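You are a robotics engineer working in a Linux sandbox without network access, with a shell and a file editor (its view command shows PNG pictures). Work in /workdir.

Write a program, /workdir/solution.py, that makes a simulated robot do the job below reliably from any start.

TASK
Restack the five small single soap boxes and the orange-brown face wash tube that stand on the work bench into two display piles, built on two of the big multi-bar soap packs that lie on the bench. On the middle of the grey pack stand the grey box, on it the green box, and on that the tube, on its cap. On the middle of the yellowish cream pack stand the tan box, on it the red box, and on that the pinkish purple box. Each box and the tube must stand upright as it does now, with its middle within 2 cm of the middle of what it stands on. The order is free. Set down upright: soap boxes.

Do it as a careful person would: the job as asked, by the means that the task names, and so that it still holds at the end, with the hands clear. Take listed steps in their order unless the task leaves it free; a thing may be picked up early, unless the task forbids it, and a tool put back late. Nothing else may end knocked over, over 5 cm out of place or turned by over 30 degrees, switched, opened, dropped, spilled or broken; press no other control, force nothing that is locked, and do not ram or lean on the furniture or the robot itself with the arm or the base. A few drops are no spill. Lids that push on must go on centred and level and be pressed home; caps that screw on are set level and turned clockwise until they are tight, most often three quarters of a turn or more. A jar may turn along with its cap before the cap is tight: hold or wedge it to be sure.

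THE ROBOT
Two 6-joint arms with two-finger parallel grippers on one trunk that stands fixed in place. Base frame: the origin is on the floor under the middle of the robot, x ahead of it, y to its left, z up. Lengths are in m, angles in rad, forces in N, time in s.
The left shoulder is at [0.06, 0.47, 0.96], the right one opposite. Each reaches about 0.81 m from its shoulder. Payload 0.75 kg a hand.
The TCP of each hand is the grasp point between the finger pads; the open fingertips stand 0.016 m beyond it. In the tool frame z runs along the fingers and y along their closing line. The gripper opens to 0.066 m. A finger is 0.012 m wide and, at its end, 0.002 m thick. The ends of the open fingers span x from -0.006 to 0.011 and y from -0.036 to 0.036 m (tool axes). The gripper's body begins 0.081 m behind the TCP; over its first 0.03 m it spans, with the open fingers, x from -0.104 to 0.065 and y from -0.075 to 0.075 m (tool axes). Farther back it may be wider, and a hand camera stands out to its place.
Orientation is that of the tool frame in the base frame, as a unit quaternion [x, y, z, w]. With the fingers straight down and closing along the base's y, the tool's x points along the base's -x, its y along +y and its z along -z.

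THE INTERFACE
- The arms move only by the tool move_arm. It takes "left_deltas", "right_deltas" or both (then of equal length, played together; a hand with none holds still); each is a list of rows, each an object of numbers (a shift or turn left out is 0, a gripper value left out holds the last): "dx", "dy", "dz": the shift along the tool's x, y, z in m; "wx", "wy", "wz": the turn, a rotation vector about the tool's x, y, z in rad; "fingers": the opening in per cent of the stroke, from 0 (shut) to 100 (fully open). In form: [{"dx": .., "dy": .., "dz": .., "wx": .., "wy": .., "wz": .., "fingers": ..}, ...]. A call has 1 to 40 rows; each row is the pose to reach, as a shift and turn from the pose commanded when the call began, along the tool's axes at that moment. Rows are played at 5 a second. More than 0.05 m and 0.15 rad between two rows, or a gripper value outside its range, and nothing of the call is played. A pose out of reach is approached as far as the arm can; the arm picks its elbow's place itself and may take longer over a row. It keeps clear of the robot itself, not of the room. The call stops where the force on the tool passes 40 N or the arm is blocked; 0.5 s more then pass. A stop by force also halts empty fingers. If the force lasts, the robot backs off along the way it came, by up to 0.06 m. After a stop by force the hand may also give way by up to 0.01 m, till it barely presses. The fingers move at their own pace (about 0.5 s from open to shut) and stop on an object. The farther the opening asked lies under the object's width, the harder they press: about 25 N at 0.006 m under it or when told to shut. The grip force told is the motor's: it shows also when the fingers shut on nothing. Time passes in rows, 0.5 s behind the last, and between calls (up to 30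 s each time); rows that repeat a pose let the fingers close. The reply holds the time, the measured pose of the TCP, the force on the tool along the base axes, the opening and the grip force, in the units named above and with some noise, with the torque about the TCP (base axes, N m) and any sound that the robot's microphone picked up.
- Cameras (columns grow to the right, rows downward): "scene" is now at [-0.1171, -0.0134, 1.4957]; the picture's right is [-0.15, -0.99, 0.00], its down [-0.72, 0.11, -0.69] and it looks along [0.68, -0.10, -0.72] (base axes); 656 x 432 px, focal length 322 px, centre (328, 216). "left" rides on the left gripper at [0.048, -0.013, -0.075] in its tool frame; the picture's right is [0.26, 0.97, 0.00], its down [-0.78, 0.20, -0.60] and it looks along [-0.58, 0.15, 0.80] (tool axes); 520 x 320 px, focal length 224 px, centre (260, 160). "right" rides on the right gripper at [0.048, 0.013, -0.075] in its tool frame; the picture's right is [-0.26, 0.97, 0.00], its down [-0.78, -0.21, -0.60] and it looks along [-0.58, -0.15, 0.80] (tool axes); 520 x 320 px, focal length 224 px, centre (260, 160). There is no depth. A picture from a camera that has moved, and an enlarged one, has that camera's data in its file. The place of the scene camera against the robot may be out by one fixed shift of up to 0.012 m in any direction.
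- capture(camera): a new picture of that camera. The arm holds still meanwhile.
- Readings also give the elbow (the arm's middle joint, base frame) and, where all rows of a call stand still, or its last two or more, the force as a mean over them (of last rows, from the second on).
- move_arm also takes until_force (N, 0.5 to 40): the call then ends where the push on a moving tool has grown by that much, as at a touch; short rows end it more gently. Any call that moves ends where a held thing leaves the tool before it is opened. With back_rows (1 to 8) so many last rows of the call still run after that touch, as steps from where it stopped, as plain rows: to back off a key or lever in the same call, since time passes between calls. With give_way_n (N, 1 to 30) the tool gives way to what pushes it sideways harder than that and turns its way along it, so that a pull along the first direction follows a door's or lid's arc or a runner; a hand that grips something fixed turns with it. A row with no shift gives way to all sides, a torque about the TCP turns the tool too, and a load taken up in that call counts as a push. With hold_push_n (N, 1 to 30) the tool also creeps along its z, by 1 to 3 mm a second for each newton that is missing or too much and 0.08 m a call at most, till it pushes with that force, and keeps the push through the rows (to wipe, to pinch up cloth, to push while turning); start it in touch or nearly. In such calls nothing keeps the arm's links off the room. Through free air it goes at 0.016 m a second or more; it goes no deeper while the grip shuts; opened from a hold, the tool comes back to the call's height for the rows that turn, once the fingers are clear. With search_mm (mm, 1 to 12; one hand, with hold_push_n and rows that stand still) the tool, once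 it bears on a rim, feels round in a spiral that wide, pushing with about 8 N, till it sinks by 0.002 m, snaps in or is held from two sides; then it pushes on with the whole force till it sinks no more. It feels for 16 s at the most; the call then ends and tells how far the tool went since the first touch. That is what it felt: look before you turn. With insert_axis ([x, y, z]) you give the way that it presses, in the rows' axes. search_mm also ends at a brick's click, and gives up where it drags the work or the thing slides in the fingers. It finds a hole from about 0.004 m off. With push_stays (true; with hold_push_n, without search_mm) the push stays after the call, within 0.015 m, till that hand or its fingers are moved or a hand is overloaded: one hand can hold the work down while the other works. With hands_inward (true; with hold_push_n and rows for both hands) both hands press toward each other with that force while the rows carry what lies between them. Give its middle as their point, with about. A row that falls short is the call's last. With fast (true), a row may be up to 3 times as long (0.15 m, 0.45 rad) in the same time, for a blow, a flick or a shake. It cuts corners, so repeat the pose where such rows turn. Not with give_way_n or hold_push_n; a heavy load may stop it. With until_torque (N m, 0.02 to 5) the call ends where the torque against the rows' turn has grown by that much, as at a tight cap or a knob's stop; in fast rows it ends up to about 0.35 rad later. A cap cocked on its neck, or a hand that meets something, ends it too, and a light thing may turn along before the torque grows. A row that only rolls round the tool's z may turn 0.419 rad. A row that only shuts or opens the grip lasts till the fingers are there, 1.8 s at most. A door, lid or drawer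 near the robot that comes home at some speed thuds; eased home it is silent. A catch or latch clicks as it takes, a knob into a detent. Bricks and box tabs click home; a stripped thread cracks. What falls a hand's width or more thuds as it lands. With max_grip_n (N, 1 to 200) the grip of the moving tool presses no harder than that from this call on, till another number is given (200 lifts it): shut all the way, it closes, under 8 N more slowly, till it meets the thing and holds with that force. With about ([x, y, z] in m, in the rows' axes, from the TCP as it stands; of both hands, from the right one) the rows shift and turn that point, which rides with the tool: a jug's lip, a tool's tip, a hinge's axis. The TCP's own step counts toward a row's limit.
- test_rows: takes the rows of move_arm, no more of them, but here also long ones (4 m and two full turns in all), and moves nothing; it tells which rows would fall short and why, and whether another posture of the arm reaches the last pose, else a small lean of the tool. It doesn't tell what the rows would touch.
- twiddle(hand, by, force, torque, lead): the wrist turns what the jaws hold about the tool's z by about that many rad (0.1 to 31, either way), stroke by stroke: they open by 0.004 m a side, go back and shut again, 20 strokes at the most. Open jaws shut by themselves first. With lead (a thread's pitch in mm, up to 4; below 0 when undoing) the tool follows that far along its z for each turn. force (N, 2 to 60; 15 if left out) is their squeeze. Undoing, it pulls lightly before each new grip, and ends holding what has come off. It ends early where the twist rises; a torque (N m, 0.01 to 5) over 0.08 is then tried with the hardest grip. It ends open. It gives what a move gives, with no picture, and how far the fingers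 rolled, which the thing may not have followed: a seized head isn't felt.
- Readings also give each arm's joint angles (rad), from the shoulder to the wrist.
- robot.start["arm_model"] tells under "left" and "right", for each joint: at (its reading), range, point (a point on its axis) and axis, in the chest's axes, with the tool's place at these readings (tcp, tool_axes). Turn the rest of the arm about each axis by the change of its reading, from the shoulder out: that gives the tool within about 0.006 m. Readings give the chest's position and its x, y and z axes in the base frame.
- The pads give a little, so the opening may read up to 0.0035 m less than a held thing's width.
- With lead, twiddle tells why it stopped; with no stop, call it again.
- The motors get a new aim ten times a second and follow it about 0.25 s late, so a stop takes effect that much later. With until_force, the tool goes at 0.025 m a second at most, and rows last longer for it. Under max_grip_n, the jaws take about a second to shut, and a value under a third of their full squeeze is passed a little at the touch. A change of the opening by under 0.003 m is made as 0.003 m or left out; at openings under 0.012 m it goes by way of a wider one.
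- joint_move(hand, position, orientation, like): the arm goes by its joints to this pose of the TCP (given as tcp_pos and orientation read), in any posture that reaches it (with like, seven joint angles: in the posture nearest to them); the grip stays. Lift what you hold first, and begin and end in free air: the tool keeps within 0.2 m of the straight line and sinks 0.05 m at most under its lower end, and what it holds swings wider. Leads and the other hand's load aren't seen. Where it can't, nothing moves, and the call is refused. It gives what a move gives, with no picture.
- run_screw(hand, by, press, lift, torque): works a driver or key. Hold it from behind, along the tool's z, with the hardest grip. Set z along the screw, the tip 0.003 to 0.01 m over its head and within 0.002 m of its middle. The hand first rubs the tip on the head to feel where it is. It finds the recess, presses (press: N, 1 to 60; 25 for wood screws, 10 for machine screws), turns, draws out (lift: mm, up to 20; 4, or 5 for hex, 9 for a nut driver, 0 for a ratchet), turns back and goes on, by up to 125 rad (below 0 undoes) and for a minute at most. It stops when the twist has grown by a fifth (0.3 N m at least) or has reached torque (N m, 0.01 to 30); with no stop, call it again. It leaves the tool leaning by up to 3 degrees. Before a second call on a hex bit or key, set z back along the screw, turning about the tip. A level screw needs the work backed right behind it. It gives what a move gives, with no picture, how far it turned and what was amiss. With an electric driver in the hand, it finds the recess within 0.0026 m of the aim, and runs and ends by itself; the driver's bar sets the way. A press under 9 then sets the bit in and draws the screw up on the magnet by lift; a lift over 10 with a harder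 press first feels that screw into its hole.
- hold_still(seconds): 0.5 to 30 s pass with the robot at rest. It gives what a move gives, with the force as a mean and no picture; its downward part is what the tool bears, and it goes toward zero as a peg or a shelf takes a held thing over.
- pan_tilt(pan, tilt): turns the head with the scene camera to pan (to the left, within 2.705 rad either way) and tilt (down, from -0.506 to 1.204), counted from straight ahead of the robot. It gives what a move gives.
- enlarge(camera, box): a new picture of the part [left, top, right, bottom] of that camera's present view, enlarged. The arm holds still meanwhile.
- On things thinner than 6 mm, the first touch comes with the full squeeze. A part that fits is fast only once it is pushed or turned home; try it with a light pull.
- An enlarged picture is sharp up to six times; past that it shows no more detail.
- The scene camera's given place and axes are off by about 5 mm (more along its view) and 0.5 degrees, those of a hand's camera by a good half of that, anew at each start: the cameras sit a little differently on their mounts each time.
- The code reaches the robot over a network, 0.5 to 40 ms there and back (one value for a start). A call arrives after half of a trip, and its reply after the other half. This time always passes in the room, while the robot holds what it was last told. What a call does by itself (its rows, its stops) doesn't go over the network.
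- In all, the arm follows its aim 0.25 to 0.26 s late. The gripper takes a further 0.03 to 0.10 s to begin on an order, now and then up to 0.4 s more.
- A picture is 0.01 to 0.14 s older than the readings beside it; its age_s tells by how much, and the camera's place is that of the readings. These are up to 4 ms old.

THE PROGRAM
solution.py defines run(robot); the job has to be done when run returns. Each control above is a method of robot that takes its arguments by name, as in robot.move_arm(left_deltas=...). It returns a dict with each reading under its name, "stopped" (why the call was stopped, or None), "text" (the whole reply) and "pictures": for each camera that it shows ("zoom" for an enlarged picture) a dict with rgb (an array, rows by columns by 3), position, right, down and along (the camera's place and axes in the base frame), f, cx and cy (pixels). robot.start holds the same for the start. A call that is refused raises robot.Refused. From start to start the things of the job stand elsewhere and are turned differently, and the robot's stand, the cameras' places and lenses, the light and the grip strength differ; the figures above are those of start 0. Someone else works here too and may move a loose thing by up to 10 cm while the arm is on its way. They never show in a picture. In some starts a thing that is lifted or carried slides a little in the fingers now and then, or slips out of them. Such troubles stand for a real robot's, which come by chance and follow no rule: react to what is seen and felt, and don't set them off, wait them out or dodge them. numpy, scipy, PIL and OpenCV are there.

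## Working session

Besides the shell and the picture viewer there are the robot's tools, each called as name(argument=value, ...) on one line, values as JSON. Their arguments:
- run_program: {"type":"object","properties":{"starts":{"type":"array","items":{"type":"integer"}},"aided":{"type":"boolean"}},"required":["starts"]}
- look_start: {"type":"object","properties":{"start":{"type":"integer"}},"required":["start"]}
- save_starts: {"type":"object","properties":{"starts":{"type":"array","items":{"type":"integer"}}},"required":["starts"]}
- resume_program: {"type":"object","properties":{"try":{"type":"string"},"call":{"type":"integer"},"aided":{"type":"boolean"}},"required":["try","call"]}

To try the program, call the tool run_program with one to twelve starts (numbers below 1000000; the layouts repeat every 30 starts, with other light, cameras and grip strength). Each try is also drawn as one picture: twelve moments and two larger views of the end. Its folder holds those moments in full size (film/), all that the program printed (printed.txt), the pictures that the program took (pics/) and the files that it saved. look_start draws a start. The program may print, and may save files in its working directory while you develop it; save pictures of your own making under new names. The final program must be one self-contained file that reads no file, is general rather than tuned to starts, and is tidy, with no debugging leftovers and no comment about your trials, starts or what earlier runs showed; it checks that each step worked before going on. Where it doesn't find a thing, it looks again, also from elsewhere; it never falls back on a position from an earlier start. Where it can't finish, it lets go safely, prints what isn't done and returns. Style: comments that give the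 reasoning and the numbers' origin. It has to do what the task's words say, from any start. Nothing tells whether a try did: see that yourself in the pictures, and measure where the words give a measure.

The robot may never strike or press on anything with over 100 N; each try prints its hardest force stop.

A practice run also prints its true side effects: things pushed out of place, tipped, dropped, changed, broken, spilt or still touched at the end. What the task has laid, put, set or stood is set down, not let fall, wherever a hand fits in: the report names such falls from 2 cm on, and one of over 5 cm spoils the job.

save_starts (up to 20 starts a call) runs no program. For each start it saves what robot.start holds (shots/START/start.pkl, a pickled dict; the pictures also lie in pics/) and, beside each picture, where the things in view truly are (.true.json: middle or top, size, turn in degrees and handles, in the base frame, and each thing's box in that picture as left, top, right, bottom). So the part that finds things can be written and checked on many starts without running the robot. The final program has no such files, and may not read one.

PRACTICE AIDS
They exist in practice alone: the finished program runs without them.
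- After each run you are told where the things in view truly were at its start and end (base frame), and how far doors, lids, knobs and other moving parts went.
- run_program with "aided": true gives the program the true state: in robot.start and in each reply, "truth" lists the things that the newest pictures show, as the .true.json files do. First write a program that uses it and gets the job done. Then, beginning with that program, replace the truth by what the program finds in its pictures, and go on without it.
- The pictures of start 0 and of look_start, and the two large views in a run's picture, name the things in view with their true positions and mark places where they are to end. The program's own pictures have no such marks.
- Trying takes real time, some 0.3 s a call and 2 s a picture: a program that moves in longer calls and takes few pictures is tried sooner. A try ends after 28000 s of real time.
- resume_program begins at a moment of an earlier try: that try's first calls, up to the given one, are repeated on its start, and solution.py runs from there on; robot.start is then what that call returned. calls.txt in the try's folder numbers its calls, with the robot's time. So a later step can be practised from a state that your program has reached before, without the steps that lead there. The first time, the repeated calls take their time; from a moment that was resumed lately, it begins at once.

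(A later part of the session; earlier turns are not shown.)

```bash
cd /workdir && cat src/60_handling.py
```

```text
# ---------------------------------------------------------------- taking up and setting down

EMPTY = 0.003       # fingers that shut further hold nothing, not even the tube by its crimp


def heading_of(hand):
    return np.arctan2(-hand[0, 1], hand[1, 1])


class Hand:
    """One arm at work: it looks, grasps, carries and sets down, and checks each of these."""

    def __init__(self, arm, scene):
        self.arm, self.scene = arm, scene
        self.planner = Planner(arm, scene)
        self.load = self.held = None        # the thing in the fingers, and its pose in the tool frame
        self.looks = self.seeks = 0         # how often it has looked to true itself up, and to seek
        # Over its own shoulder the hand is out of the head's view of the bench.
        self.home = frame(arm.links.shoulder + [0.2, 0, 0.2], tool_axes(0, 0))

    def route(self, goal):
        pace = 0.04 if self.load is None else 0.025     # a row lasts 0.2 s
        route = self.planner.route(self.arm.pose, goal, self.load, self.held, pace)
        if route is None:
            raise Trouble(f"the {self.arm.side} hand finds no free way")
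        return route

    def park(self):
        if norm(self.arm.pose[:3, 3] - self.home[:3, 3]) > 0.04:
            self.arm.follow(self.route(self.home), learn=False)     # folded up, it sags less than at work
            self.arm.anchor()

    def edge_away(self):
        """Go 5 cm straight, whichever way leaves the most room."""
        arm, hand = self.arm, self.arm.pose

        def room(way):
            poses = np.array([shifted(hand, far * way) for far in (0.015, 0.03, 0.05)])
            strain, points, radii = arm.body(poses, arm.width)
            gaps = self.planner.gaps(points, radii, self.scene.obstacles())[0]
            return gaps.sum() - max(strain.max() - 1, 0)

        ways = unit(np.array([-hand[:3, 2], UP, UP - hand[:3, 2], self.home[:3, 3] - hand[:3, 3]]))
        arm.straight(shifted(hand, 0.05 * max(ways, key=room)), learn=False)

    def sight(self, thing, wide=False):
        """Find the thing with the hand's camera, and from that where the hand truly is; False if
        it isn't there. If wide, the other things in the picture help to fix the hand's turn."""
        arm, placed = self.arm, self.scene.placed
        view, hand, spread = arm.view(), arm.pose, arm.spread()
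        camera, middle, found = view.pose, hand[:3, 3], []
        things = [thing] + [other for other, _ in placed(thing) if wide
                            and norm(other.position - view.eye) < 0.5
                            and view.holds(view.project(other.position))]

        def poses_of(step):
            return [nudge(other.pose, step, middle) for other in things]

        for lead in things[:3]:
            view.pose = camera
            reach = min(0.05, 2 * (spread[:3].max() + spread[3:].max() * norm(lead.position - middle)))
            seen = track(view, lead, lead.pose, reach, placed(lead), spread, middle)
            step = difference(lead.pose, seen, middle)
            for reaches in ((0.006, 0.003), (0.0015, 0.001)) * wide:
                pairs = list(zip(things, poses_of(step)))
                sights = [(view, other, [pair for pair in pairs if pair[0] is not other]) for other in things]
                step = fit(sights, poses_of, spread, step, reaches)
            change = np.linalg.inv(nudge(np.eye(4), step, middle))
            view.pose = change @ camera
            beliefs, areas = np.array([evidence(view, one, one.pose, placed(one)) for one in things]).T
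            found.append((np.average(beliefs, weights=areas + 1e-6), beliefs[0], change))
            if found[-1][0] > CERTAIN:
                break
        _, belief, change = max(found, key=lambda result: result[0])
        if belief < CONFIRMED:
            return False
        # From close by, the tube's smooth side tells little of how far off and how tilted it is.
        noise = doubt(0.001, 0.005) if len(things) > 1 else doubt(0.001, 0.015) * (6 if thing.is_tube else 1)
        arm.locate(difference(hand, change @ hand), noise)
        view.pose = change @ camera
        learn_print(view, thing, thing.pose, placed(thing))
        if wide:
            self.scene.carve(view, view.scale(thing.position))
        return True

    def look_at(self, thing, heading, lean=0.4):
        self.arm.follow(self.route(self.planner.viewpoint(thing.position, heading, lean, 0.11, thing)))
        self.scene.check_near(thing.position, NEAR)
        if self.sight(thing, wide=True):
            return True
        self.arm.distrust()
        return False

    def true_up(self):
        """Looks at boxes from three sides set the joints' zeros apart, so that the hand's pose
        is known to about 2 mm and half a degree wherever it goes."""
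        shoulder = self.arm.links.shoulder
        boxes = [thing for thing, _ in self.scene.placed() if thing.is_box]
        while self.looks < 3:
            if not boxes:
                raise Trouble(f"the {self.arm.side} hand's camera can't make out any box")
            swing, lean, distance = ((0.9, 0.3, 0.4), (0.0, 0.8, 0.6), (-0.9, 0.5, 0.45))[self.looks]
            box = min(boxes, key=lambda box: abs(norm(box.position - shoulder) - distance))
            if self.look_at(box, bearing(box.position - shoulder) + swing * np.sign(shoulder[1]), lean):
                self.looks += 1
            else:
                boxes.remove(box)

    def seek(self, thing):
        """Look for a thing that the head can't see, from higher than the tube and each time from
        another side. For one that was never seen, the hand goes over its half of the bench."""
        shoulder = self.arm.links.shoulder
        swing, y = np.sign(shoulder[1]) * np.array([(-0.5, 0.1), (0.5, 0.3), (0.0, 0.5)][self.seeks % 3])
        self.seeks += 1
        place = (MID_BENCH[0], y) if thing.last is None else thing.last[:2, 3]
        target = np.r_[place, BENCH_Z + 0.03]
        outlook = self.planner.viewpoint(target, bearing(target - shoulder) + swing, 0.35, 0.22)
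        self.arm.follow(self.route(outlook))
        view = self.arm.view()
        self.scene.find_again(thing, view, lambda *_: view)
        thing.alarms = 2        # the head, which could not find it, won't confirm it either

    def check_load(self):
        """See how the load sits in the fingers. Returns how far (m) it has slid or swung, or None
        if no camera shows it. The hand's camera is too near the tube to see it swing."""
        arm, thing, hand = self.arm, self.load, self.arm.pose
        if arm.width < EMPTY:
            raise Trouble(f"the {thing.name} has slipped out")
        thing.pose = hand @ self.held
        looks = [(arm.view(), [])] if thing.is_box else []
        looks.append((self.scene.close_up(thing, thing.pose, 0.035), self.scene.placed(thing)))
        for (view, others), (belief, area, pose) in zip(looks, track_in_hand(looks, thing, hand, self.held)):
            slid = norm(apply(pose, thing.shape.corners) - apply(thing.pose, thing.shape.corners)).max()
            if belief > (CONFIRMED if slid < 0.008 else 0.6) and area > (1e-3 if others else 6e-4):
                thing.pose, self.held = pose, np.linalg.inv(hand) @ pose
                learn_print(view, thing, pose, others)
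                return slid
        return None

    def watch_load(self):
        """Find the load with the head's camera, which also shows what it is to stand on."""
        arm, thing, hand = self.arm, self.load, self.arm.pose
        if thing.is_tube:       # check_load has just done so
            return
        guess, others = hand @ self.held, self.scene.placed(thing)
        view = self.scene.close_up(thing, guess)
        pose = track(view, thing, guess, 0.008, others, arm.spread())
        belief, area = evidence(view, thing, pose, others)
        if belief > CONFIRMED and area > 1e-3:
            arm.locate(difference(guess, pose, hand[:3, 3]), doubt(0.0015, 0.012))
        thing.pose = arm.pose @ self.held

    def scoop(self, thing, goal):
        """A box that lies flat leaves the open fingers 1 mm a side. With the hand rolled, one
        finger comes down 6 mm beside it and pushes it a little; then the other swings down over
        its edge. The hand rolls to the side where it has more room."""
        path = [(0.006, 0.036, 0.25), (0.006, 0.017, 0.25), (-0.003, 0.017, 0.25),
                (-0.005, 0.017, 0.0), (-0.005, 0.0, 0.0)]

        def stops(across):
            tip = goal[:3, 3] + across * STROKE / 2 + 0.016 * goal[:3, 2]
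            return np.array([nudge(goal, np.r_[out * across + rise * UP, roll * np.cross(UP, across)], tip)
                             for out, rise, roll in path])

        def room(poses):
            strain, points, radii = self.arm.body(poses[:3], STROKE)
            gaps = self.planner.gaps(points, radii, self.scene.obstacles(thing))
            return np.min(gaps) - 0.02 * strain.max() ** 4

        for stop in max(stops(goal[:3, 1]), stops(-goal[:3, 1]), key=room):
            self.arm.straight(stop, 0.008)
            self.arm.settle(stop)

    def close_in(self, thing, grasp):
        """From BACK before the grasp, bring the fingers around the thing, looking on the way."""
        arm, tight = self.arm, thing.is_box and abs(grasp[2, 1]) > 0.5
        self.scene.check_near(thing.position, NEAR)
        for back in (0.04, 0.04) if tight else (0.04, 0.0, 0.0):
            # Either camera's word will do: the head's only refines less.
            if not self.sight(thing) and self.scene.still_there(thing) <= CONFIRMED:
                raise Trouble(f"neither camera shows the {thing.name} in its place")
            stop = thing.pose @ grasp @ frame((0, 0, -back))
            if norm(stop[:3, 3] - arm.pose[:3, 3]) > 0.01:
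                arm.straight(stop)
            arm.settle(stop, 0.002 + back / 40)
        if tight:
            self.scoop(thing, thing.pose @ grasp)

    def pick(self, thing, grasp, opening):
        """Take the thing up. If it slides toward the fingertips as it is lifted, set it back and
        take hold again."""
        arm = self.arm
        for retries in (2, 1, 0):
            arm.opening, stand = opening, thing.pose
            arm.follow(self.route(stand @ grasp @ frame((0, 0, -BACK))))
            self.close_in(thing, grasp)
            arm.grip(0.0)
            self.load, self.held = thing, np.linalg.inv(arm.pose) @ thing.pose
            self.check_load()
            arm.straight(shifted(arm.pose, (LIFT + 0.004) * UP), 0.007)     # the load makes the arm sag
            if (self.check_load() or 0) < 0.015 or not retries:
                return
            self.put(stand)

    def carry(self, stand):
        """Bring the load over the stand. False if it has shifted so far that this needs a new plan."""
        arm, thing = self.arm, self.load
        route = self.route(shifted(stand, HOVER * UP) @ np.linalg.inv(self.held))
        # It is checked once more before it comes over anything, in case it hangs lower by then.
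        far = np.flatnonzero(norm(apply(route, self.held[None, :3, 3])[:, 0] - stand[:3, 3]) > 0.11)
        if len(far) > 6:
            arm.follow(self.route(route[far[-1]]))
            if (self.check_load() or 0) > 0.005:
                return False
            route = self.route(route[-1])
        arm.follow(route)
        slid = self.check_load()
        if slid is None:
            raise Trouble(f"no camera shows how the {thing.name} is held")
        return slid < 0.012

    def put(self, stand):
        """Lower the load from over the stand until it rests there, let go and draw back."""
        arm, thing = self.arm, self.load
        for height in (0.02, 0.007):
            if thing.position[2] - stand[2, 3] > height - 0.005:
                self.watch_load()
                goal = shifted(stand, height * UP) @ np.linalg.inv(self.held)
                arm.straight(goal, 0.006)
                arm.settle(goal)
                self.check_load()
        self.scene.check_near(stand[:3, 3], 0.03, thing)
        self.watch_load()
        goal = stand @ np.linalg.inv(self.held)
        arm.settle(shifted(goal, 0.006 * UP))
        self.touch_down(goal, 0.02)
        thing.pose = stand
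        self.let_go()

    def touch_down(self, start, most):
        """Lower the hand from start until the load rests, or by most. The force reading is
        mostly friction; the touch shows as the hand falling behind its aim."""
        for depth in np.arange(0, most, 0.003):
            self.arm.straight(shifted(start, -depth * UP), 0.004, learn=False)
            if self.arm.pose[2, 3] - start[2, 3] + depth > 0.005:
                return

    def let_go(self):
        arm = self.arm
        arm.grip(min(STROKE, arm.width + 0.022))
        self.load = None
        arm.straight(arm.pose @ frame((0, 0, -BACK)))
        arm.opening = STROKE

    def withdraw(self):
        """Take the hand home, unless it holds something. A load that has slipped out is given
        room as if it stood right below, until it has been found."""
        arm, thing = self.arm, self.load
        if thing is not None:
            if arm.width >= EMPTY:
                return
            below = arm.pose @ self.held
            thing.pose = shifted(below, -min(0.05, below[2, 3] - BENCH_Z - thing.size[2] / 2) * UP)
            thing.lose()
            self.load = None
        for _ in range(3):
            _, points, radii = arm.body(arm.pose[None], arm.width)
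            roomy = self.planner.gaps(points, radii, self.scene.obstacles())[0][0] > 0.012
            if roomy and self.planner.route(arm.pose, self.home) is not None:
                break
            self.edge_away()
        arm.opening = STROKE
        self.park()

    def abandon(self):
        """Set the load down on whatever is below it, by touch alone."""
        self.load.pose = self.arm.pose @ self.held
        self.touch_down(self.arm.pose, self.load.position[2] - BENCH_Z)
        self.load.pose = self.arm.pose @ self.held
        self.let_go()
```

```bash
cd /workdir && cat src/70_job.py
```

```text
# ---------------------------------------------------------------- the job

PILES = (("grey pack", "grey box", "green box", "tube"), ("cream pack", "tan box", "red box", "purple box"))
CENTRED = 0.012     # of the 2 cm allowed; the rest is left for the error of seeing it
Plan = namedtuple("Plan", "cost hand thing grasp opening stands stand")


def rests_on(thing, support):
    """The thing's distance from the support's middle if it is on top of it, else None."""
    if thing is support or thing.pose is None or support.pose is None:
        return None
    foot = thing.position[2] - rest_height(thing, thing.pose[:3, :3])
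    top = support.position[2] + rest_height(support, -support.pose[:3, :3])
    off = norm((thing.position - support.position)[:2])
    return off if abs(foot - top) < 0.012 and off < 0.075 else None


def stands_on(thing, support):
    off = rests_on(thing, support)
    return off is not None and off < CENTRED and tilt(thing.pose) < 0.1


def dearer(plan, cost):
    return plan._replace(cost=plan.cost + cost)


def cheapest(plans):
    return min(plans, key=lambda plan: plan.cost)


class Job:
    def __init__(self, robot):
        self.scene = Scene(robot, [Arm(robot, side) for side in ("left", "right")])
        self.hands = [Hand(arm, self.scene) for arm in self.scene.arms]
        self.piles = [[self.scene.things[name] for name in pile] for pile in PILES]
        self.setbacks = 0       # troubles since the last move that worked
        self.tried = []         # the plans begun since then
        self.moves = Counter()  # how often each thing has been moved

    def resting_on(self, support):
        return [thing for thing, _ in self.scene.placed() if rests_on(thing, support) is not None]

    def open_steps(self):
        """(level, thing, support) for the lowest thing of each pile that isn't in its place."""
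        steps = [next(((level, thing, support) for level, (support, thing) in enumerate(zip(pile, pile[1:]))
                       if not stands_on(thing, support)), None) for pile in self.piles]
        return [step for step in steps if step]

    def pile_stands(self, thing, support, above=0.0):
        """Poses on or above the support's middle, and their costs: a box is steadiest in line with a box."""
        yaws = np.arange(48) * np.pi / 24
        middle = support.position + UP * ((support.size[2] + thing.size[2]) / 2 + above)
        stands = nudge(frame(middle, support.pose[:3, :3]), slide(np.c_[0 * yaws, 0 * yaws, yaws]))
        return stands, np.abs(np.sin(yaws)) * (thing.is_box and support.is_box)

    def bench_stands(self, thing, rests=(np.eye(3),), claimed=()):
        """Poses on bare parts of the bench, out of the way of the piles and of the claimed balls,
        and their costs."""
        scene = self.scene
        places = grid(np.arange(0.28, 0.62, 0.03), np.arange(-0.56, 0.57, 0.04), [BENCH_Z + 0.01])
        room = np.minimum(scene.look_up(distance_transform_edt(scene.on_bench) * CELL, places),
                          scene.look_up(scene.clutter, places))
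        for other, where in scene.obstacles(thing):
            room = np.minimum(room, distance_to(other, where, places) - 0.03 * other.is_pack)
        cost = 30 * short_of(0.11, room) + 3 * norm((places - thing.position)[:, :2])
        for points, radii in claimed:
            apart = points - places[:, None]
            apart[..., 2] = np.maximum(apart[..., 2] - thing.size[2], 0)
            cost += 60 * short_of(0.07, (norm(apart) - radii).min(1))
        cost[room < 0.065] = np.inf
        chosen = peaks(-cost, places, 14 // len(rests), 0.055)
        yaws = np.arange(12) * np.pi / 6
        stands = [frame((*places[index, :2], BENCH_Z + rest_height(thing, rest)), turn(yaw * UP) @ rest)
                  for index in chosen for rest in rests for yaw in yaws]
        return np.reshape(stands, (-1, 4, 4)), np.repeat(cost[chosen], len(rests) * len(yaws))

    def plan(self, thing, stands, hands, without=None):
        """The least awkward way to bring the thing from where it is to one of the stands,
        supposing that without were out of the way."""
        others = [pair for pair in self.scene.obstacles(thing) if pair[0] is not without]
        grasps, best = grasps_of(thing), Plan(np.inf, None, thing, None, None, stands, None)
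        for hand in hands:
            take = hand.planner.costs(thing, thing.pose[None], grasps, others)[0] + grasps[2]
            for tried in self.tried:        # what has just failed is not done the same way again
                if tried.hand is hand and tried.thing is thing:
                    take += 3 * (np.linalg.norm(grasps[0] - tried.grasp, axis=(1, 2)) < 0.5)
            usable = np.flatnonzero(np.isfinite(take))
            leave = hand.planner.costs(thing, stands[0], [column[usable] for column in grasps], others, True)
            total = take[usable] + leave + stands[1][:, None]
            if total.min(initial=np.inf) < best.cost:
                row, column = np.unravel_index(total.argmin(), total.shape)
                best = Plan(total.min(), hand, thing, grasps[0][usable[column]], grasps[1][usable[column]],
                            stands, stands[0][row])
        return best

    def by_way_of(self, thing, stopovers, goals):
        """A move to one of the stopovers, with the cost of taking the thing on to the goals included."""
        grasps, others = grasps_of(thing), self.scene.obstacles(thing)
        onward = np.full(len(stopovers[0]), np.inf)
        for hand in self.hands:
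            leave = hand.planner.costs(thing, goals[0], grasps, others, True) + goals[1][:, None] + grasps[2]
            leave = leave.min(0, initial=np.inf)
            usable = np.flatnonzero(leave < leave.min() + 12)
            take = hand.planner.costs(thing, stopovers[0], [column[usable] for column in grasps], others)
            onward = np.minimum(onward, (take + leave[usable]).min(1, initial=np.inf))
        return self.plan(thing, (stopovers[0], stopovers[1] + onward), self.hands)

    def claims(self, but):
        """Balls over the room that the hands will need to take up the boxes that are still to be piled."""
        claimed = []
        for pack, *things in self.piles:
            for level, thing in enumerate(things):
                loose = thing.is_box and thing is not but and thing.pose is not None and on_bench(thing)
                if loose and pack.pose is not None:
                    goals = self.pile_stands(thing, pack, level * thing.size[2])
                    plan = self.plan(thing, goals, self.hands, but)
                    if np.isfinite(plan.cost):
                        poses = [pose @ plan.grasp @ frame((0, 0, -back))
                                 for pose in (thing.pose, plan.stand) for back in (0, BACK)]
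                        _, points, radii = plan.hand.arm.body(np.array(poses), STROKE)
                        claimed.append((points.reshape(-1, 3), np.tile(radii, len(poses))))
        return claimed

    def aside(self, thing):
        """A move that stands the thing on the bench, or first what lies on it. A hand turns a
        thing by a quarter at most, so a box that lies flat or upside down is stood on end first,
        and a tube whose cap points the wrong way is laid down the other way round."""
        for other in self.resting_on(thing):
            return self.aside(other)
        stands = self.bench_stands(thing, claimed=self.claims(thing))
        plan = self.plan(thing, stands, self.hands)
        if np.isfinite(plan.cost):
            return plan
        return self.by_way_of(thing, self.bench_stands(thing, thing.rests[1]), stands)

    def next_move(self, thing, support):
        """Straight to the pile if that is easy; else by way of the bench, with a new grasp;
        else whatever is in the way is set aside. Each extra move costs, the more so if repeated."""
        for other in self.resting_on(thing) + self.resting_on(support):
            if other is not thing:
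                return self.aside(other)
        goals = self.pile_stands(thing, support)
        plans = [self.plan(thing, goals, self.hands)]
        if plans[0].cost > 7:
            upright = tilt(thing.pose) < 0.3
            plan = self.by_way_of(thing, self.bench_stands(thing), goals) if upright else self.aside(thing)
            plans.append(dearer(plan, 3 + 2 * self.moves[thing]))
        for other, _ in self.scene.placed(thing):
            least, movable = cheapest(plans).cost, on_bench(other) and not other.is_pack
            if least > 12 and movable and norm(other.position - thing.position) < 0.25:
                freed = self.plan(thing, goals, self.hands, other).cost + 5 + 4 * self.moves[other]
                if freed < least:
                    plans.append(dearer(self.aside(other), freed))
        return cheapest(plans)

    def fetch(self, steps):
        """Take up the thing that is best moved next. Low levels go first, so that the arms
        need not pass tall piles, and the tube, which topples easily, comes last."""
        plans = []
        for _, thing, support in sorted(steps, key=lambda step: (step[1].is_tube, step[0])):
            enough = plans and plans[0].cost < (np.inf if thing.is_tube else 5)
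            if thing.pose is not None and support.pose is not None and not enough:
                plans.append(dearer(self.next_move(thing, support), 4 * len(plans)))
        if not plans or not np.isfinite(cheapest(plans).cost):
            raise Trouble("nothing that is left can be found and reached")
        plan = cheapest(plans)
        hand, thing = plan.hand, plan.thing
        try:
            heading, looks = heading_of(thing.pose @ plan.grasp), ((0, 0.4), (0.6, 0.7), (-0.6, 0.7))
            if not any(hand.look_at(thing, heading + swing, lean) for swing, lean in looks):
                hand.looks = 0
                raise Trouble(f"the hand's camera does not show the {thing.name} in its place")
            better = self.plan(thing, plan.stands, [hand])      # that look has cleared up the clutter
            plan = better if np.isfinite(better.cost) else plan
        finally:
            self.tried.append(plan)
        hand.pick(thing, plan.grasp, plan.opening)
        self.moves[thing] += 1
        return plan

    def deliver(self, hand, stands):
        """Set the load down on the best of the stands for the way it now sits in the fingers."""
        thing = hand.load
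        for _ in range(4):
            grasp = np.linalg.inv(hand.held)[None], np.array([hand.arm.width + 0.022]), np.zeros(1)
            others = self.scene.obstacles(thing)
            costs = hand.planner.costs(thing, stands[0], grasp, others, True)[:, 0] + stands[1]
            if not np.isfinite(costs).any():
                raise Awkward(f"the {thing.name} can't be set down there as it is held")
            stand = stands[0][costs.argmin()]
            if hand.carry(stand):
                self.scene.check_near(stand[:3, 3], NEAR, thing)
                return hand.put(stand)
        raise Trouble(f"the {thing.name} keeps sliding")

    def unload(self, hand):
        """A load left over from trouble goes on to its pile if it can, else to the bench.
        If that has failed too, it is over a bare place by now, and is set down by touch."""
        thing = hand.load
        if self.setbacks > 4:
            return hand.abandon()
        hand.check_load()
        self.scene.refresh(thing)
        below = next(pile[:pile.index(thing)] for pile in self.piles if thing in pile)
        ready = below and below[0].pose is not None and all(map(stands_on, below[1:], below))
        if ready and self.resting_on(below[-1]) in ([], [thing]) and self.setbacks < 3:
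            with suppress(Awkward):
                return self.deliver(hand, self.pile_stands(thing, below[-1]))
        for rests in thing.rests:
            with suppress(Awkward):
                return self.deliver(hand, self.bench_stands(thing, rests))
        hand.abandon()

    def begin(self):
        """Draw the hands out of the head's view, high over everything, and find the things."""
        for hand in self.hands:
            hand.arm.anchor()
            hand.arm.straight(hand.home, 0.03, learn=False)
        self.scene.aim_head()
        self.scene.first_survey()

    def step(self):
        """One move of one thing. True if there was nothing left to do."""
        if self.scene.filled is None:
            self.begin()
        for hand in self.hands:
            hand.withdraw()
            if hand.load is not None:
                self.unload(hand)
                hand.withdraw()
        self.scene.refresh()
        if not self.open_steps():
            return True
        for hand in self.hands:
            hand.true_up()
            for thing in self.scene.missing():
                with suppress(Trouble):
                    hand.seek(thing)
            hand.withdraw()
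        if self.open_steps():
            plan = self.fetch(self.open_steps())
            self.deliver(plan.hand, plan.stands)
        return False

    def give_up(self):
        for hand in self.hands:
            with suppress(Exception):       # one hand's trouble must not leave the other holding on
                if hand.load is not None and hand.arm.width >= EMPTY:
                    hand.abandon()
                hand.withdraw()
        for pile in self.piles:
            for support, thing in zip(pile, pile[1:]):
                if not stands_on(thing, support):
                    print(f"Not done: the {thing.name} is not seen to stand on the {support.name}.")

    def run(self):
        for _ in range(40):     # six moves do it if nothing is in the way and nothing slips
            try:
                if self.step():
                    print("Both piles stand.")
                    return
                self.setbacks, self.tried = 0, []
            except Exception as trouble:    # a refused call or a useless picture is trouble as well
                print(f"Trouble: {trouble}.")
                self.setbacks += 1
                if self.setbacks > 6:
                    break
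        self.give_up()


def run(robot):
    Job(robot).run()
```

```bash
cd /workdir && cat src/50_planning.py src/42_motion.py
```

```text
# ---------------------------------------------------------------- planning

BACK = 0.07         # the fingers come and go along themselves over this length
LIFT = 0.03         # things are lifted this far, and checked, before they are carried off
HOVER = 0.055       # and brought in this high: one that slides leaves the fingers within 0.05 m
NEAR = 0.16         # what stands this near a thing may meet the hand that takes it
ROOM = 0.025        # wanted around the robot on its way: it cuts corners and sags


def short_of(wanted, value):
    return np.maximum(wanted - value, 0)


def grasps_of(thing):
    """Tool poses in the thing's frame, with the opening and the cost of each. The fingers close
    near its centre of mass and so deep that it may slide some way, across its y if they can."""
    leans = np.arange(-24, 24) * np.pi / 24
    across_x, across_y, across_z = turn(np.pi / 2 * UP), np.eye(3), turn([np.pi / 2, 0, 0])
    if thing.is_tube:
        # At heights of 0.07 to 0.11 m it is 36 to 23 mm thick. Across its x it fits the fingers
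        # only low down, where it is 50 mm wide, and only if they come from the side. Where it
        # lies rolled over, fingers that stay level keep off the bench.
        kinds = [((0, 0, z), across_y, leans, opening, cost)
                 for z, opening, cost in ((-0.015, STROKE, 0.0), (0.005, STROKE, 0.3), (0.025, 0.06, 1.5))]
        kinds += [((0, y, -0.012), turn(roll * UP) @ across_x, leans[np.abs(np.sin(leans)) > 0.7], STROKE,
                   2.5 + 200 * abs(y) + 2 * abs(roll))
                  for y, roll in grid(span(0.006, 0.006), span(0.25, 0.25))]
    else:       # the narrow opening leaves 9 mm a side, for close neighbours
        kinds = [((x, 0, z), across_y, leans, opening, 130 * abs(z) + 110 * abs(x) + 70 * (STROKE - opening))
                 for x in span(0.018, 0.018) for z in (0, 0.012) for opening in (STROKE, 0.055)]
        kinds += [((x, -side * 0.008, 0), across_z, leans[side * np.cos(leans) > 0.5], STROKE, 60 * abs(x))
                  for x in span(0.018, 0.018) for side in (-1, 1)]      # for a box that lies flat
    grasps = [(frame(place, axes @ tool_axes(half, sign * lean)), opening, cost)
              for place, axes, some, opening, cost in kinds
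              for half, sign in ((0, 1), (np.pi, -1)) for lean in some]
    return tuple(map(np.array, zip(*grasps)))


class Planner:
    """Finds grasps, places and ways for one arm among what the scene holds."""

    def __init__(self, arm, scene):
        self.arm, self.scene = arm, scene

    def gaps(self, points, radii, others):
        """Least distance from each set of balls to the bench, the walls and the others,
        and to the clutter, whose height is only known to be no more than is mapped."""
        right, left = self.scene.walls      # the wall stands right at the bench's right end
        _, y, z = np.moveaxis(points, -1, 0)
        solid = np.min([z - BENCH_Z + 0.005, left + 0.1 - y, y - right], axis=0)
        for other, where in others:
            near = norm(points - where[:3, 3]) < 0.2
            solid[near] = np.minimum(solid[near], distance_to(other, where, points[near]))
        clutter = self.scene.look_up(self.scene.clutter, points)
        return (solid - radii).min(-1), (clutter - radii).min(-1)

    def hidden(self, points, radii, spots, eye):
        """For each set of balls, the share of its spots that they hide from eye."""
        rays = unit(eye - spots)
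        along = np.einsum("nsk,nbk->nsb", rays, points) - (rays * spots).sum(-1)[..., None]
        beside = ((points[:, None] - spots[:, :, None]) ** 2).sum(-1) - along ** 2
        return ((beside < radii ** 2) & (along > 0)).any(-1).mean(-1)

    def costs(self, thing, stands, grasps, others, watched=False):
        """How awkward it is to take up or set down the thing, for each stand (rows) and grasp
        (columns); infinite where it can't be done. If watched, the head has to see the thing."""
        local, openings = grasps[:2]
        costs = np.full((len(stands), len(local)), np.inf)
        # The fingers close level and point downward, if need be with the hand's camera above them.
        x, y, z = np.moveaxis(np.einsum("sk,gkj->sgj", stands[:, 2, :3], local[:, :3, :3]), -1, 0)
        pairs = np.argwhere((np.abs(y) < 0.35) & (z < -0.05) & (x < 0.72))
        for first in range(0, len(pairs), 1000):
            rows, columns = pairs[first:first + 1000].T
            costs[rows, columns] = self.awkwardness(thing, stands[rows], stands[rows] @ local[columns],
                                                    openings[columns], others, watched)
        return costs

    def awkwardness(self, thing, stands, hands, openings, others, watched):
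        """The cost of each of these tool poses at the thing on its stand, and of the ways to and
        from it. An easy one costs under 1, and one with 1 cm of room about 4. With 4 mm, twice
        the error of the hand's pose, it is ruled out."""
        strain, gap, clutter = np.zeros(len(hands)), np.ones(len(hands)), np.ones(len(hands))
        for rise, back in ((HOVER if watched else LIFT, 0), (0, BACK), (0, BACK / 2), (0, 0)):
            alive = np.flatnonzero((strain <= 1.2) & (gap > 0.004))
            poses = frame(rise * UP) @ hands[alive] @ frame((0, 0, -back))
            more, points, radii = self.arm.body(poses, openings[alive])
            gaps = self.gaps(points, radii, others)
            strain[alive], gap[alive] = np.maximum(strain[alive], more), np.minimum(gap[alive], gaps[0])
            clutter[alive] = np.minimum(clutter[alive], gaps[1])
        # The gripper's body has to clear the thing itself.
        local = apply(np.linalg.inv(stands[alive]), points[:, FINGER_BALLS:])
        own_gap = (distance_to(thing, np.eye(4), local) - radii[FINGER_BALLS:]).min(-1)
        gap[alive] = np.minimum(gap[alive], own_gap)
        cost = 3 * strain ** 2 + 3 * strain ** 8 + 0.5 * (1 + hands[:, 2, 2])
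        cost += (short_of(0.022, gap) / 0.007) ** 2 + (short_of(0.018, clutter) / 0.007) ** 2
        # The hand's camera should look at a slant: from straight above it sees one face only.
        cost += 6 * short_of(hands[:, 2, 0], -0.25) + 20 * short_of(hands[:, 2, 0], 0.3)
        if watched:
            eye, spots = self.scene.plain.eye, apply(stands[alive], thing.spots[::len(thing.spots) // 12])
            cost[alive] += 6 * self.hidden(points, radii, spots, eye) ** 2
            if thing.is_tube:   # its swing in the fingers shows best along their closing line
                cost += 3 * np.cross(hands[:, :3, 1], unit(hands[:, :3, 3] - eye))[:, 2] ** 2
        return np.where((strain <= 1.2) & (gap > 0.004), cost, np.inf)

    def viewpoint(self, target, heading, lean, distance, thing=None):
        """A roomy pose, with about that heading, lean and distance, that has the target (where
        the thing stands) in plain view."""
        choices = grid(span(3.0, 0.3), [0.1, 0.35, 0.6, 0.85], distance + np.arange(4) * 0.03)
        poses = np.array([frame(target, tool_axes(heading + swing, slant)) @ frame((0.035, 0, -back))
                          for swing, slant, back in choices])
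        strain, points, radii = self.arm.body(poses, STROKE)
        gap, clutter = self.gaps(points, radii, self.scene.obstacles())
        sight = np.linspace(target, apply(poses, np.array([[0.048, 0, -0.075]]))[:, 0], 12, axis=1)
        free = self.gaps(sight, 0.0, self.scene.placed(thing))[0]
        cost = (np.abs(choices[:, 0]) + np.abs(choices[:, 1] - lean) + 8 * choices[:, 2] + strain ** 2
                + 100 * (short_of(0.05, gap) + short_of(0.03, clutter) + short_of(0.025, free)))
        cost[(strain > 0.8) | (gap < 0.03)] = np.inf
        if not np.isfinite(cost.min()):
            raise Trouble(f"the {self.arm.side} hand has no place to look from")
        return poses[cost.argmin()]

    def station(self, pose):
        """A pose as the wrist's place and the tool's heading, roll and pitch. Blending these keeps
        the wrist within reach and a held thing upright."""
        wrist = pose[:3, 3] - self.arm.links.hand * pose[:3, 2]
        heading, roll, pitch = Rotation.from_matrix(pose[:3, :3]).as_euler("ZXY")
        swing = bearing(wrist - self.arm.links.shoulder)
        heading = swing + (heading - swing + np.pi) % (2 * np.pi) - np.pi   # as the wrist can turn to it
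        return np.r_[wrist, heading, roll, pitch % (2 * np.pi)]

    def poses_along(self, stations, pace):
        """Poses through the stations, at most pace metres apart, starting and ending gently."""
        steps = np.diff(stations, axis=0)
        lengths = np.r_[0, np.cumsum(norm(steps[:, :3]) + 0.2 * norm(steps[:, 3:]) + 1e-9)]
        count = int(lengths[-1] / pace) + 5
        speeds = np.minimum(np.minimum(np.arange(count) + 1, count - np.arange(count)), 5)
        marks = np.cumsum(speeds) / speeds.sum() * lengths[-1]
        blend = np.array([np.interp(marks, lengths, column) for column in stations.T]).T
        poses = np.tile(np.eye(4), (count, 1, 1))
        poses[:, :3, :3] = Rotation.from_euler("ZXY", blend[:, 3:]).as_matrix()
        poses[:, :3, 3] = blend[:, :3] + self.arm.links.hand * poses[:, :3, 2]
        return poses

    def detours(self, ends):
        """Lists of stations from one end to the other, the shortest first: up, drawn in
        toward the shoulder and across, turning on the way, before it or after it."""
        shoulder, ways = self.arm.links.shoulder, [ends]
        rises = -0.06, -0.03, 0, 0.02, 0.04, 0.07, 0.1, 0.14, 0.18, 0.24    # the piles get 0.36 m tall
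        for rise, radius in grid(rises, (0.6, 0.48, 0.38, 0.28)):
            up = ends.copy()
            up[:, 2] = np.maximum(ends[:, 2], ends[:, 2].max() + rise)
            out = up[:, :2] - shoulder[:2]
            length = norm(out)[:, None]
            most = np.sqrt(np.maximum((STRETCH - 0.02) ** 2 - (up[:, 2:3] - shoulder[2]) ** 2, 0.04))
            up[:, :2] = shoulder[:2] + unit(out) * np.minimum(length, most)
            near = up.copy()
            near[:, :2] = shoulder[:2] + unit(out) * np.minimum(np.minimum(length, most), radius)
            for middle in ([], [np.r_[near[0, :3], near[1, 3:]]], [np.r_[near[1, :3], near[0, 3:]]]):
                ways.append(np.array([ends[0], up[0], near[0], *middle, near[1], up[1], ends[1]]))
                ways.append(np.array([ends[0], near[0], *middle, near[1], ends[1]]))
        return sorted(ways, key=lambda way: norm(np.diff(way, axis=0) * [1, 1, 1, 0.2, 0.2, 0.2]).sum())

    def route(self, start, goal, load=None, held=None, pace=0.035):
        """Poses from start to goal with room all along, or None. A load rides at held in the hand."""
        others, best = self.scene.obstacles(load), (-np.inf, None)
        for way in self.detours(np.array([self.station(start), self.station(goal)])):
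            poses = np.r_[start[None], self.poses_along(way, 0.02)]
            strain, points, radii = self.arm.body(poses, STROKE if load is None else self.arm.width)
            if strain.max() > max(1.0, strain[0], strain[-1]) + 0.05:
                continue
            rooms = np.array(self.gaps(points, radii, others))
            gap = rooms[0]
            if load is not None:    # it is given room to slide as well
                corners = load.shape.corners[::4 if load.is_tube else 1]
                spots = apply(poses @ held, np.r_[load.spots[::3], corners])
                hanging, slid = (self.gaps(spots - depth * UP, 0.0, others) for depth in (0, HOVER - ROOM))
                gap, rooms = np.minimum(gap, hanging[0]), np.min([rooms, hanging, slid], axis=0)
            # Near its ends a way can't have more room than they have.
            gone = np.r_[0, np.cumsum(norm(np.diff(poses[:, :3, 3], axis=0)))]
            wanted = np.minimum(rooms[:, :1] + 0.15 * gone, rooms[:, -1:] + 0.15 * (gone[-1] - gone))
            spare = (rooms - np.minimum(ROOM, wanted)).min(1)
            score = min(spare[0], 0) + 0.5 * min(spare[1] + 0.005, 0)
            if gap.min() > min(0.004, gap[0], gap[-1]) - 0.001 and score > best[0]:
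                best = score, way
            if best[0] > -0.002:
                break
        return None if best[1] is None else self.poses_along(best[1], pace)
# A joint stays put while its aim lies within PLAY of its angle plus SAG. Both were measured
# by jogging the arms (rad; swing, lift, bend, roll, pitch, spin) and are refined on the way.
SAG = np.array([0.0, -0.017, -0.007, 0.0, 0.0, 0.0])
PLAY = np.array([0.002, 0.017, 0.009, 0.003, 0.004, 0.004])
SAG_RANGE = np.array([0.012, 0.03, 0.025, 0.025, 0.025, 0.025])     # how far posture and load change it
# The hand is not where it is read because each joint's zero is off (rad), the head's camera
# is shifted against the robot, and the hand's camera against the hand (m). This is by how much.
ERRORS = np.r_[0.025, 0.012, 0.012, 0.06, 0.04, 0.06, 0.01, 0.01, 0.003, 0.003, 0.003, 0.003]
DRIFT = np.r_[[0.001] * 3, [0.002] * 3, [0.0007] * 3, [0.0] * 3]    # from look to look: the links flex
STROKE = 0.066      # of the fingers
ROW_KEYS = "dx", "dy", "dz", "wx", "wy", "wz"
# From shoulder to wrist the straight arm measures 0.606 m. Beyond this, the joints' friction
# alone reads as nearly the 40 N at which a move is stopped.
STRETCH = 0.585


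def hand_balls():
    """Balls (x, y, z, radius; tool axes) that cover the gripper, the fingers as when shut."""
    fingers = [(x, side * thick / 2, z, max(thick / 2, 0.004))
               for z, wide, thick in ((0.012, 0.007, 0.004), (0.0, 0.010, 0.007), (-0.012, 0.013, 0.011),
                                      (-0.025, 0.016, 0.014), (-0.04, 0.022, 0.02), (-0.06, 0.025, 0.025))
               for x in (0.002 - wide + thick / 2, 0.002 + wide - thick / 2) for side in (-1, 1)]
    rail = [(x, y, -0.096, 0.018) for x in (-0.014, 0.014) for y in span(0.06, 0.03)]
    camera = [(0.052, y, -0.08, 0.019) for y in (-0.01, 0.01)]
    mount = [(-0.077, 0, -0.11, 0.035)]
    wrist = [(0, 0, -0.13, 0.04), (0, 0, -0.165, 0.045), (0, 0, -0.2, 0.055)]
    return np.array(fingers + rail + camera + mount + wrist), len(fingers)


BALLS, FINGER_BALLS = hand_balls()


class Arm:
    """Moves one arm along true poses, in spite of its friction and its crooked readings."""

    def __init__(self, robot, side):
        self.robot, self.side = robot, side
        self.links = Links(robot.start["arm_model"][side], np.array(robot.start["chest position"]))
        self.errors, self.covariance = np.zeros(12), np.diag(ERRORS ** 2)
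        self.sag, self.play, self.way = SAG.copy(), PLAY.copy(), np.zeros(6)
        self.opening = STROKE
        self.aim = None         # the pose last commanded, while it is known
        self.take(robot.start)

    def take(self, reply):
        self.read = frame(reply[self.side + "_tcp_pos"],
                          Rotation.from_quat(reply[self.side + "_orientation"]).as_matrix())
        self.angles = self.links.solve(self.read)[0]
        self.width, self.joints = reply[self.side + "_grip_width"], list(reply[self.side + "_joint angles"])

    def pose_with(self, errors):
        return shifted(self.links.forward(self.angles + errors[:6]), errors[6:9])

    @property
    def pose(self):
        return self.pose_with(self.errors)

    def slopes(self):
        """How the hand's pose, as its camera tells it, changes with each of the errors."""
        poses = [self.pose_with(errors) @ frame(errors[9:]) for errors in self.errors + 1e-5 * np.eye(13, 12)]
        return np.array([difference(poses[-1], pose) for pose in poses[:-1]]).T / 1e-5

    def spread(self):
        """How far off the hand's pose may still be."""
        slopes = self.slopes()
        return np.sqrt(np.diag(slopes @ self.covariance @ slopes.T)) + doubt(0.002, 0.008)

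    def locate(self, step, noise):
        """A camera shows the hand that step away from where it was thought to be (Kalman filter)."""
        slopes, covariance = self.slopes(), self.covariance + np.diag(DRIFT ** 2)
        gain = covariance @ slopes.T @ np.linalg.inv(slopes @ covariance @ slopes.T + np.diag(noise ** 2))
        self.errors = self.errors + gain @ step
        self.covariance = covariance - gain @ slopes @ covariance

    def distrust(self):
        """A camera does not show what it should: the errors may not be as they were thought."""
        self.covariance = 0.7 * self.covariance + 0.3 * np.diag(ERRORS ** 2)

    def solve(self, poses):
        """The joints' readings, the elbow and the wrist when the hand is truly at these poses."""
        shift = self.errors[6:9]
        angles, elbow, wrist = self.links.solve(frame(-shift) @ poses)
        return angles - self.errors[:6], elbow + shift, wrist + shift

    def body(self, poses, openings):
        """For a stack of tool poses: the strain on the reach (0 at ease, over 1 beyond it),
        and the middles and radii of balls that cover hand and forearm."""
        angles, elbow, wrist = self.solve(poses)
        reach = wrist - self.links.shoulder - self.errors[6:9]
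        spare = np.minimum(angles - self.links.low, self.links.high - angles).min(-1)
        # With the wrist straight (pitch 0), rolled over or above the shoulder, joints would whirl about.
        strain = np.maximum(0, 1 + np.max([(norm(reach) - STRETCH) / 0.04,
                                           (0.06 - spare) / 0.15, (0.25 - angles[:, 4]) / 0.3,
                                           (np.abs(angles[:, 3]) - 2.5) / 0.4,
                                           (0.14 - np.hypot(reach[:, 0], reach[:, 1])) / 0.05], axis=0))
        local = np.tile(BALLS[:, :3], (len(poses), 1, 1))
        local[:, :FINGER_BALLS, 1] += np.sign(BALLS[:FINGER_BALLS, 1]) * np.reshape(openings, (-1, 1)) / 2
        forearm = wrist[:, None] + np.arange(1, 7)[:, None] / 6 * (elbow - wrist)[:, None]
        radii = np.r_[BALLS[:, 3], 0.055, [0.045] * 5]
        return strain, np.concatenate([apply(poses, local), forearm], 1), radii

    def mask_in(self, view):
        """Mark what the arm hides from the head. Its thick parts are grey where the light falls
        on them, so they are marked whatever their colour."""
        _, (points,), radii = self.body(self.pose[None], self.width)
        upper_arm = np.linspace(points[-1], self.links.shoulder, 8)
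        view.mask_robot(view.discs(points, radii + 0.04) | view.discs(upper_arm, [0.08] * 8),
                        view.discs(points[FINGER_BALLS:], radii[FINGER_BALLS:]))

    def view(self):
        """A picture from the hand's camera, which sees freely between the fingertips and past them."""
        picture = self.robot.capture(camera=self.side)["pictures"][self.side]
        view = View(picture, self.pose @ frame(self.errors[9:]) @ np.linalg.inv(self.read))
        fingers = np.zeros(view.size[::-1], np.uint8)
        wedge = np.array([(x, y, z) for x, z in ((0.016, 0.018), (-0.012, 0.018), (-0.045, -0.07))
                          for y in (self.width / 2 - 0.003, 0.2)])      # a finger, with 3 to 5 mm to spare
        for side in (-1, 1):
            cv2.fillConvexPoly(fingers, view.hull(apply(self.pose, wedge * [1, side, 1])), 1)
        view.mask_robot(fingers)
        return view

    def anchor(self):
        """Rows count from the commanded pose, which no reading tells: command one outright.
        Where that is refused, the pose that would hold the arm as it stands is a close guess."""
        self.aim, self.way = self.links.forward(self.within_range(self.angles + self.sag)), np.zeros(6)
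        orientation = Rotation.from_matrix(self.aim[:3, :3]).as_quat().tolist()
        with suppress(self.robot.Refused):
            self.take(self.robot.joint_move(hand=self.side, position=self.aim[:3, 3].tolist(),
                                            orientation=orientation, like=self.joints))

    def within_range(self, angles):
        return np.clip(angles, self.links.low + 0.02, self.links.high - 0.02)

    def play_rows(self, aims):
        """Command these poses, a row each; steps over a row's 0.05 m and 0.15 rad are divided."""
        poses = [self.aim]
        for aim in aims:
            last, step = poses[-1], difference(poses[-1], aim)
            parts = int(max(norm(step[:3]) / 0.048, norm(step[3:]) / 0.13)) + 1
            poses += [nudge(last, step * (part + 1) / parts) for part in range(parts)]
        for first in range(1, len(poses), 40):
            some = poses[first:first + 40]
            rows = [dict(zip(ROW_KEYS, difference(np.eye(4), local).tolist()),
                         fingers=float(100 * self.opening / STROKE))
                    for local in np.linalg.inv(self.aim) @ some]
            reply = self.robot.move_arm(**{self.side + "_deltas": rows})
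            self.take(reply)
            self.aim = some[-1]
            # Friction and a load leave the outstretched hand up to 0.05 m and 0.1 rad behind its aim.
            behind = difference(self.read, self.aim)
            astray = norm(behind[:3]) > 0.07 or norm(behind[3:]) > 0.17
            if reply["stopped"] or astray or "out of reach" in reply["text"]:
                self.anchor()       # the robot has changed the aim
            if reply["stopped"] or astray:
                raise Trouble(f"the {self.side} arm fell short ({reply['stopped'] or 'it does not follow'})")

    def follow(self, poses, learn=True):
        """Pass through the poses, a row each. Each joint's aim leads by its play, on the side
        that it is moving to. In free air, what is left over teaches sag and play."""
        there, aim = self.angles, self.links.solve(self.aim)[0]
        way, aims = np.zeros(6), []
        for angles in self.solve(np.array(poses))[0]:
            moves = np.abs(angles - there) > 0.0015
            way = np.where(moves, np.sign(angles - there), way)
            there = np.where(moves, angles, there)
            aim = np.where(moves, there + self.sag + way * self.play, aim)
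            aims.append(self.links.forward(self.within_range(aim)))
        self.play_rows(aims + aims[-1:])
        if learn:
            # After a reversal, half of the miss is put down to the play, which was crossed twice.
            change = (way * self.way < 0) * way * (there - self.angles) / 4
            self.play = np.clip(self.play + change, 0.4 * PLAY, 1.7 * PLAY)
            sag = np.where(way != 0, aim - self.angles - way * self.play, self.sag)
            self.sag = np.clip(sag, SAG - SAG_RANGE, SAG + SAG_RANGE)
        self.way = np.where(way != 0, way, self.way) * learn

    def straight(self, goal, pace=0.012, learn=True):
        """Go straight to goal, by pace metres a row."""
        start, step = self.pose, difference(self.pose, goal)
        rows = int(max(norm(step[:3]), 0.25 * norm(step[3:])) / pace) + 1
        self.follow([nudge(start, step * (row + 1) / rows) for row in range(rows)], learn)

    def settle(self, goal, within=0.002):
        """Correct until the hand is within that many metres, and ten times as many rad, of goal."""
        for _ in range(4):
            miss = difference(self.pose, goal)
            if max(norm(miss[:3]), norm(miss[3:]) / 10) < within:
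                return
            self.straight(goal, 0.008)
        if norm(self.pose[:3, 3] - goal[:3, 3]) > 0.006:
            raise Trouble(f"the {self.side} hand is held back")

    def grip(self, opening):
        self.opening = opening
        self.play_rows([self.aim] * 2)
```

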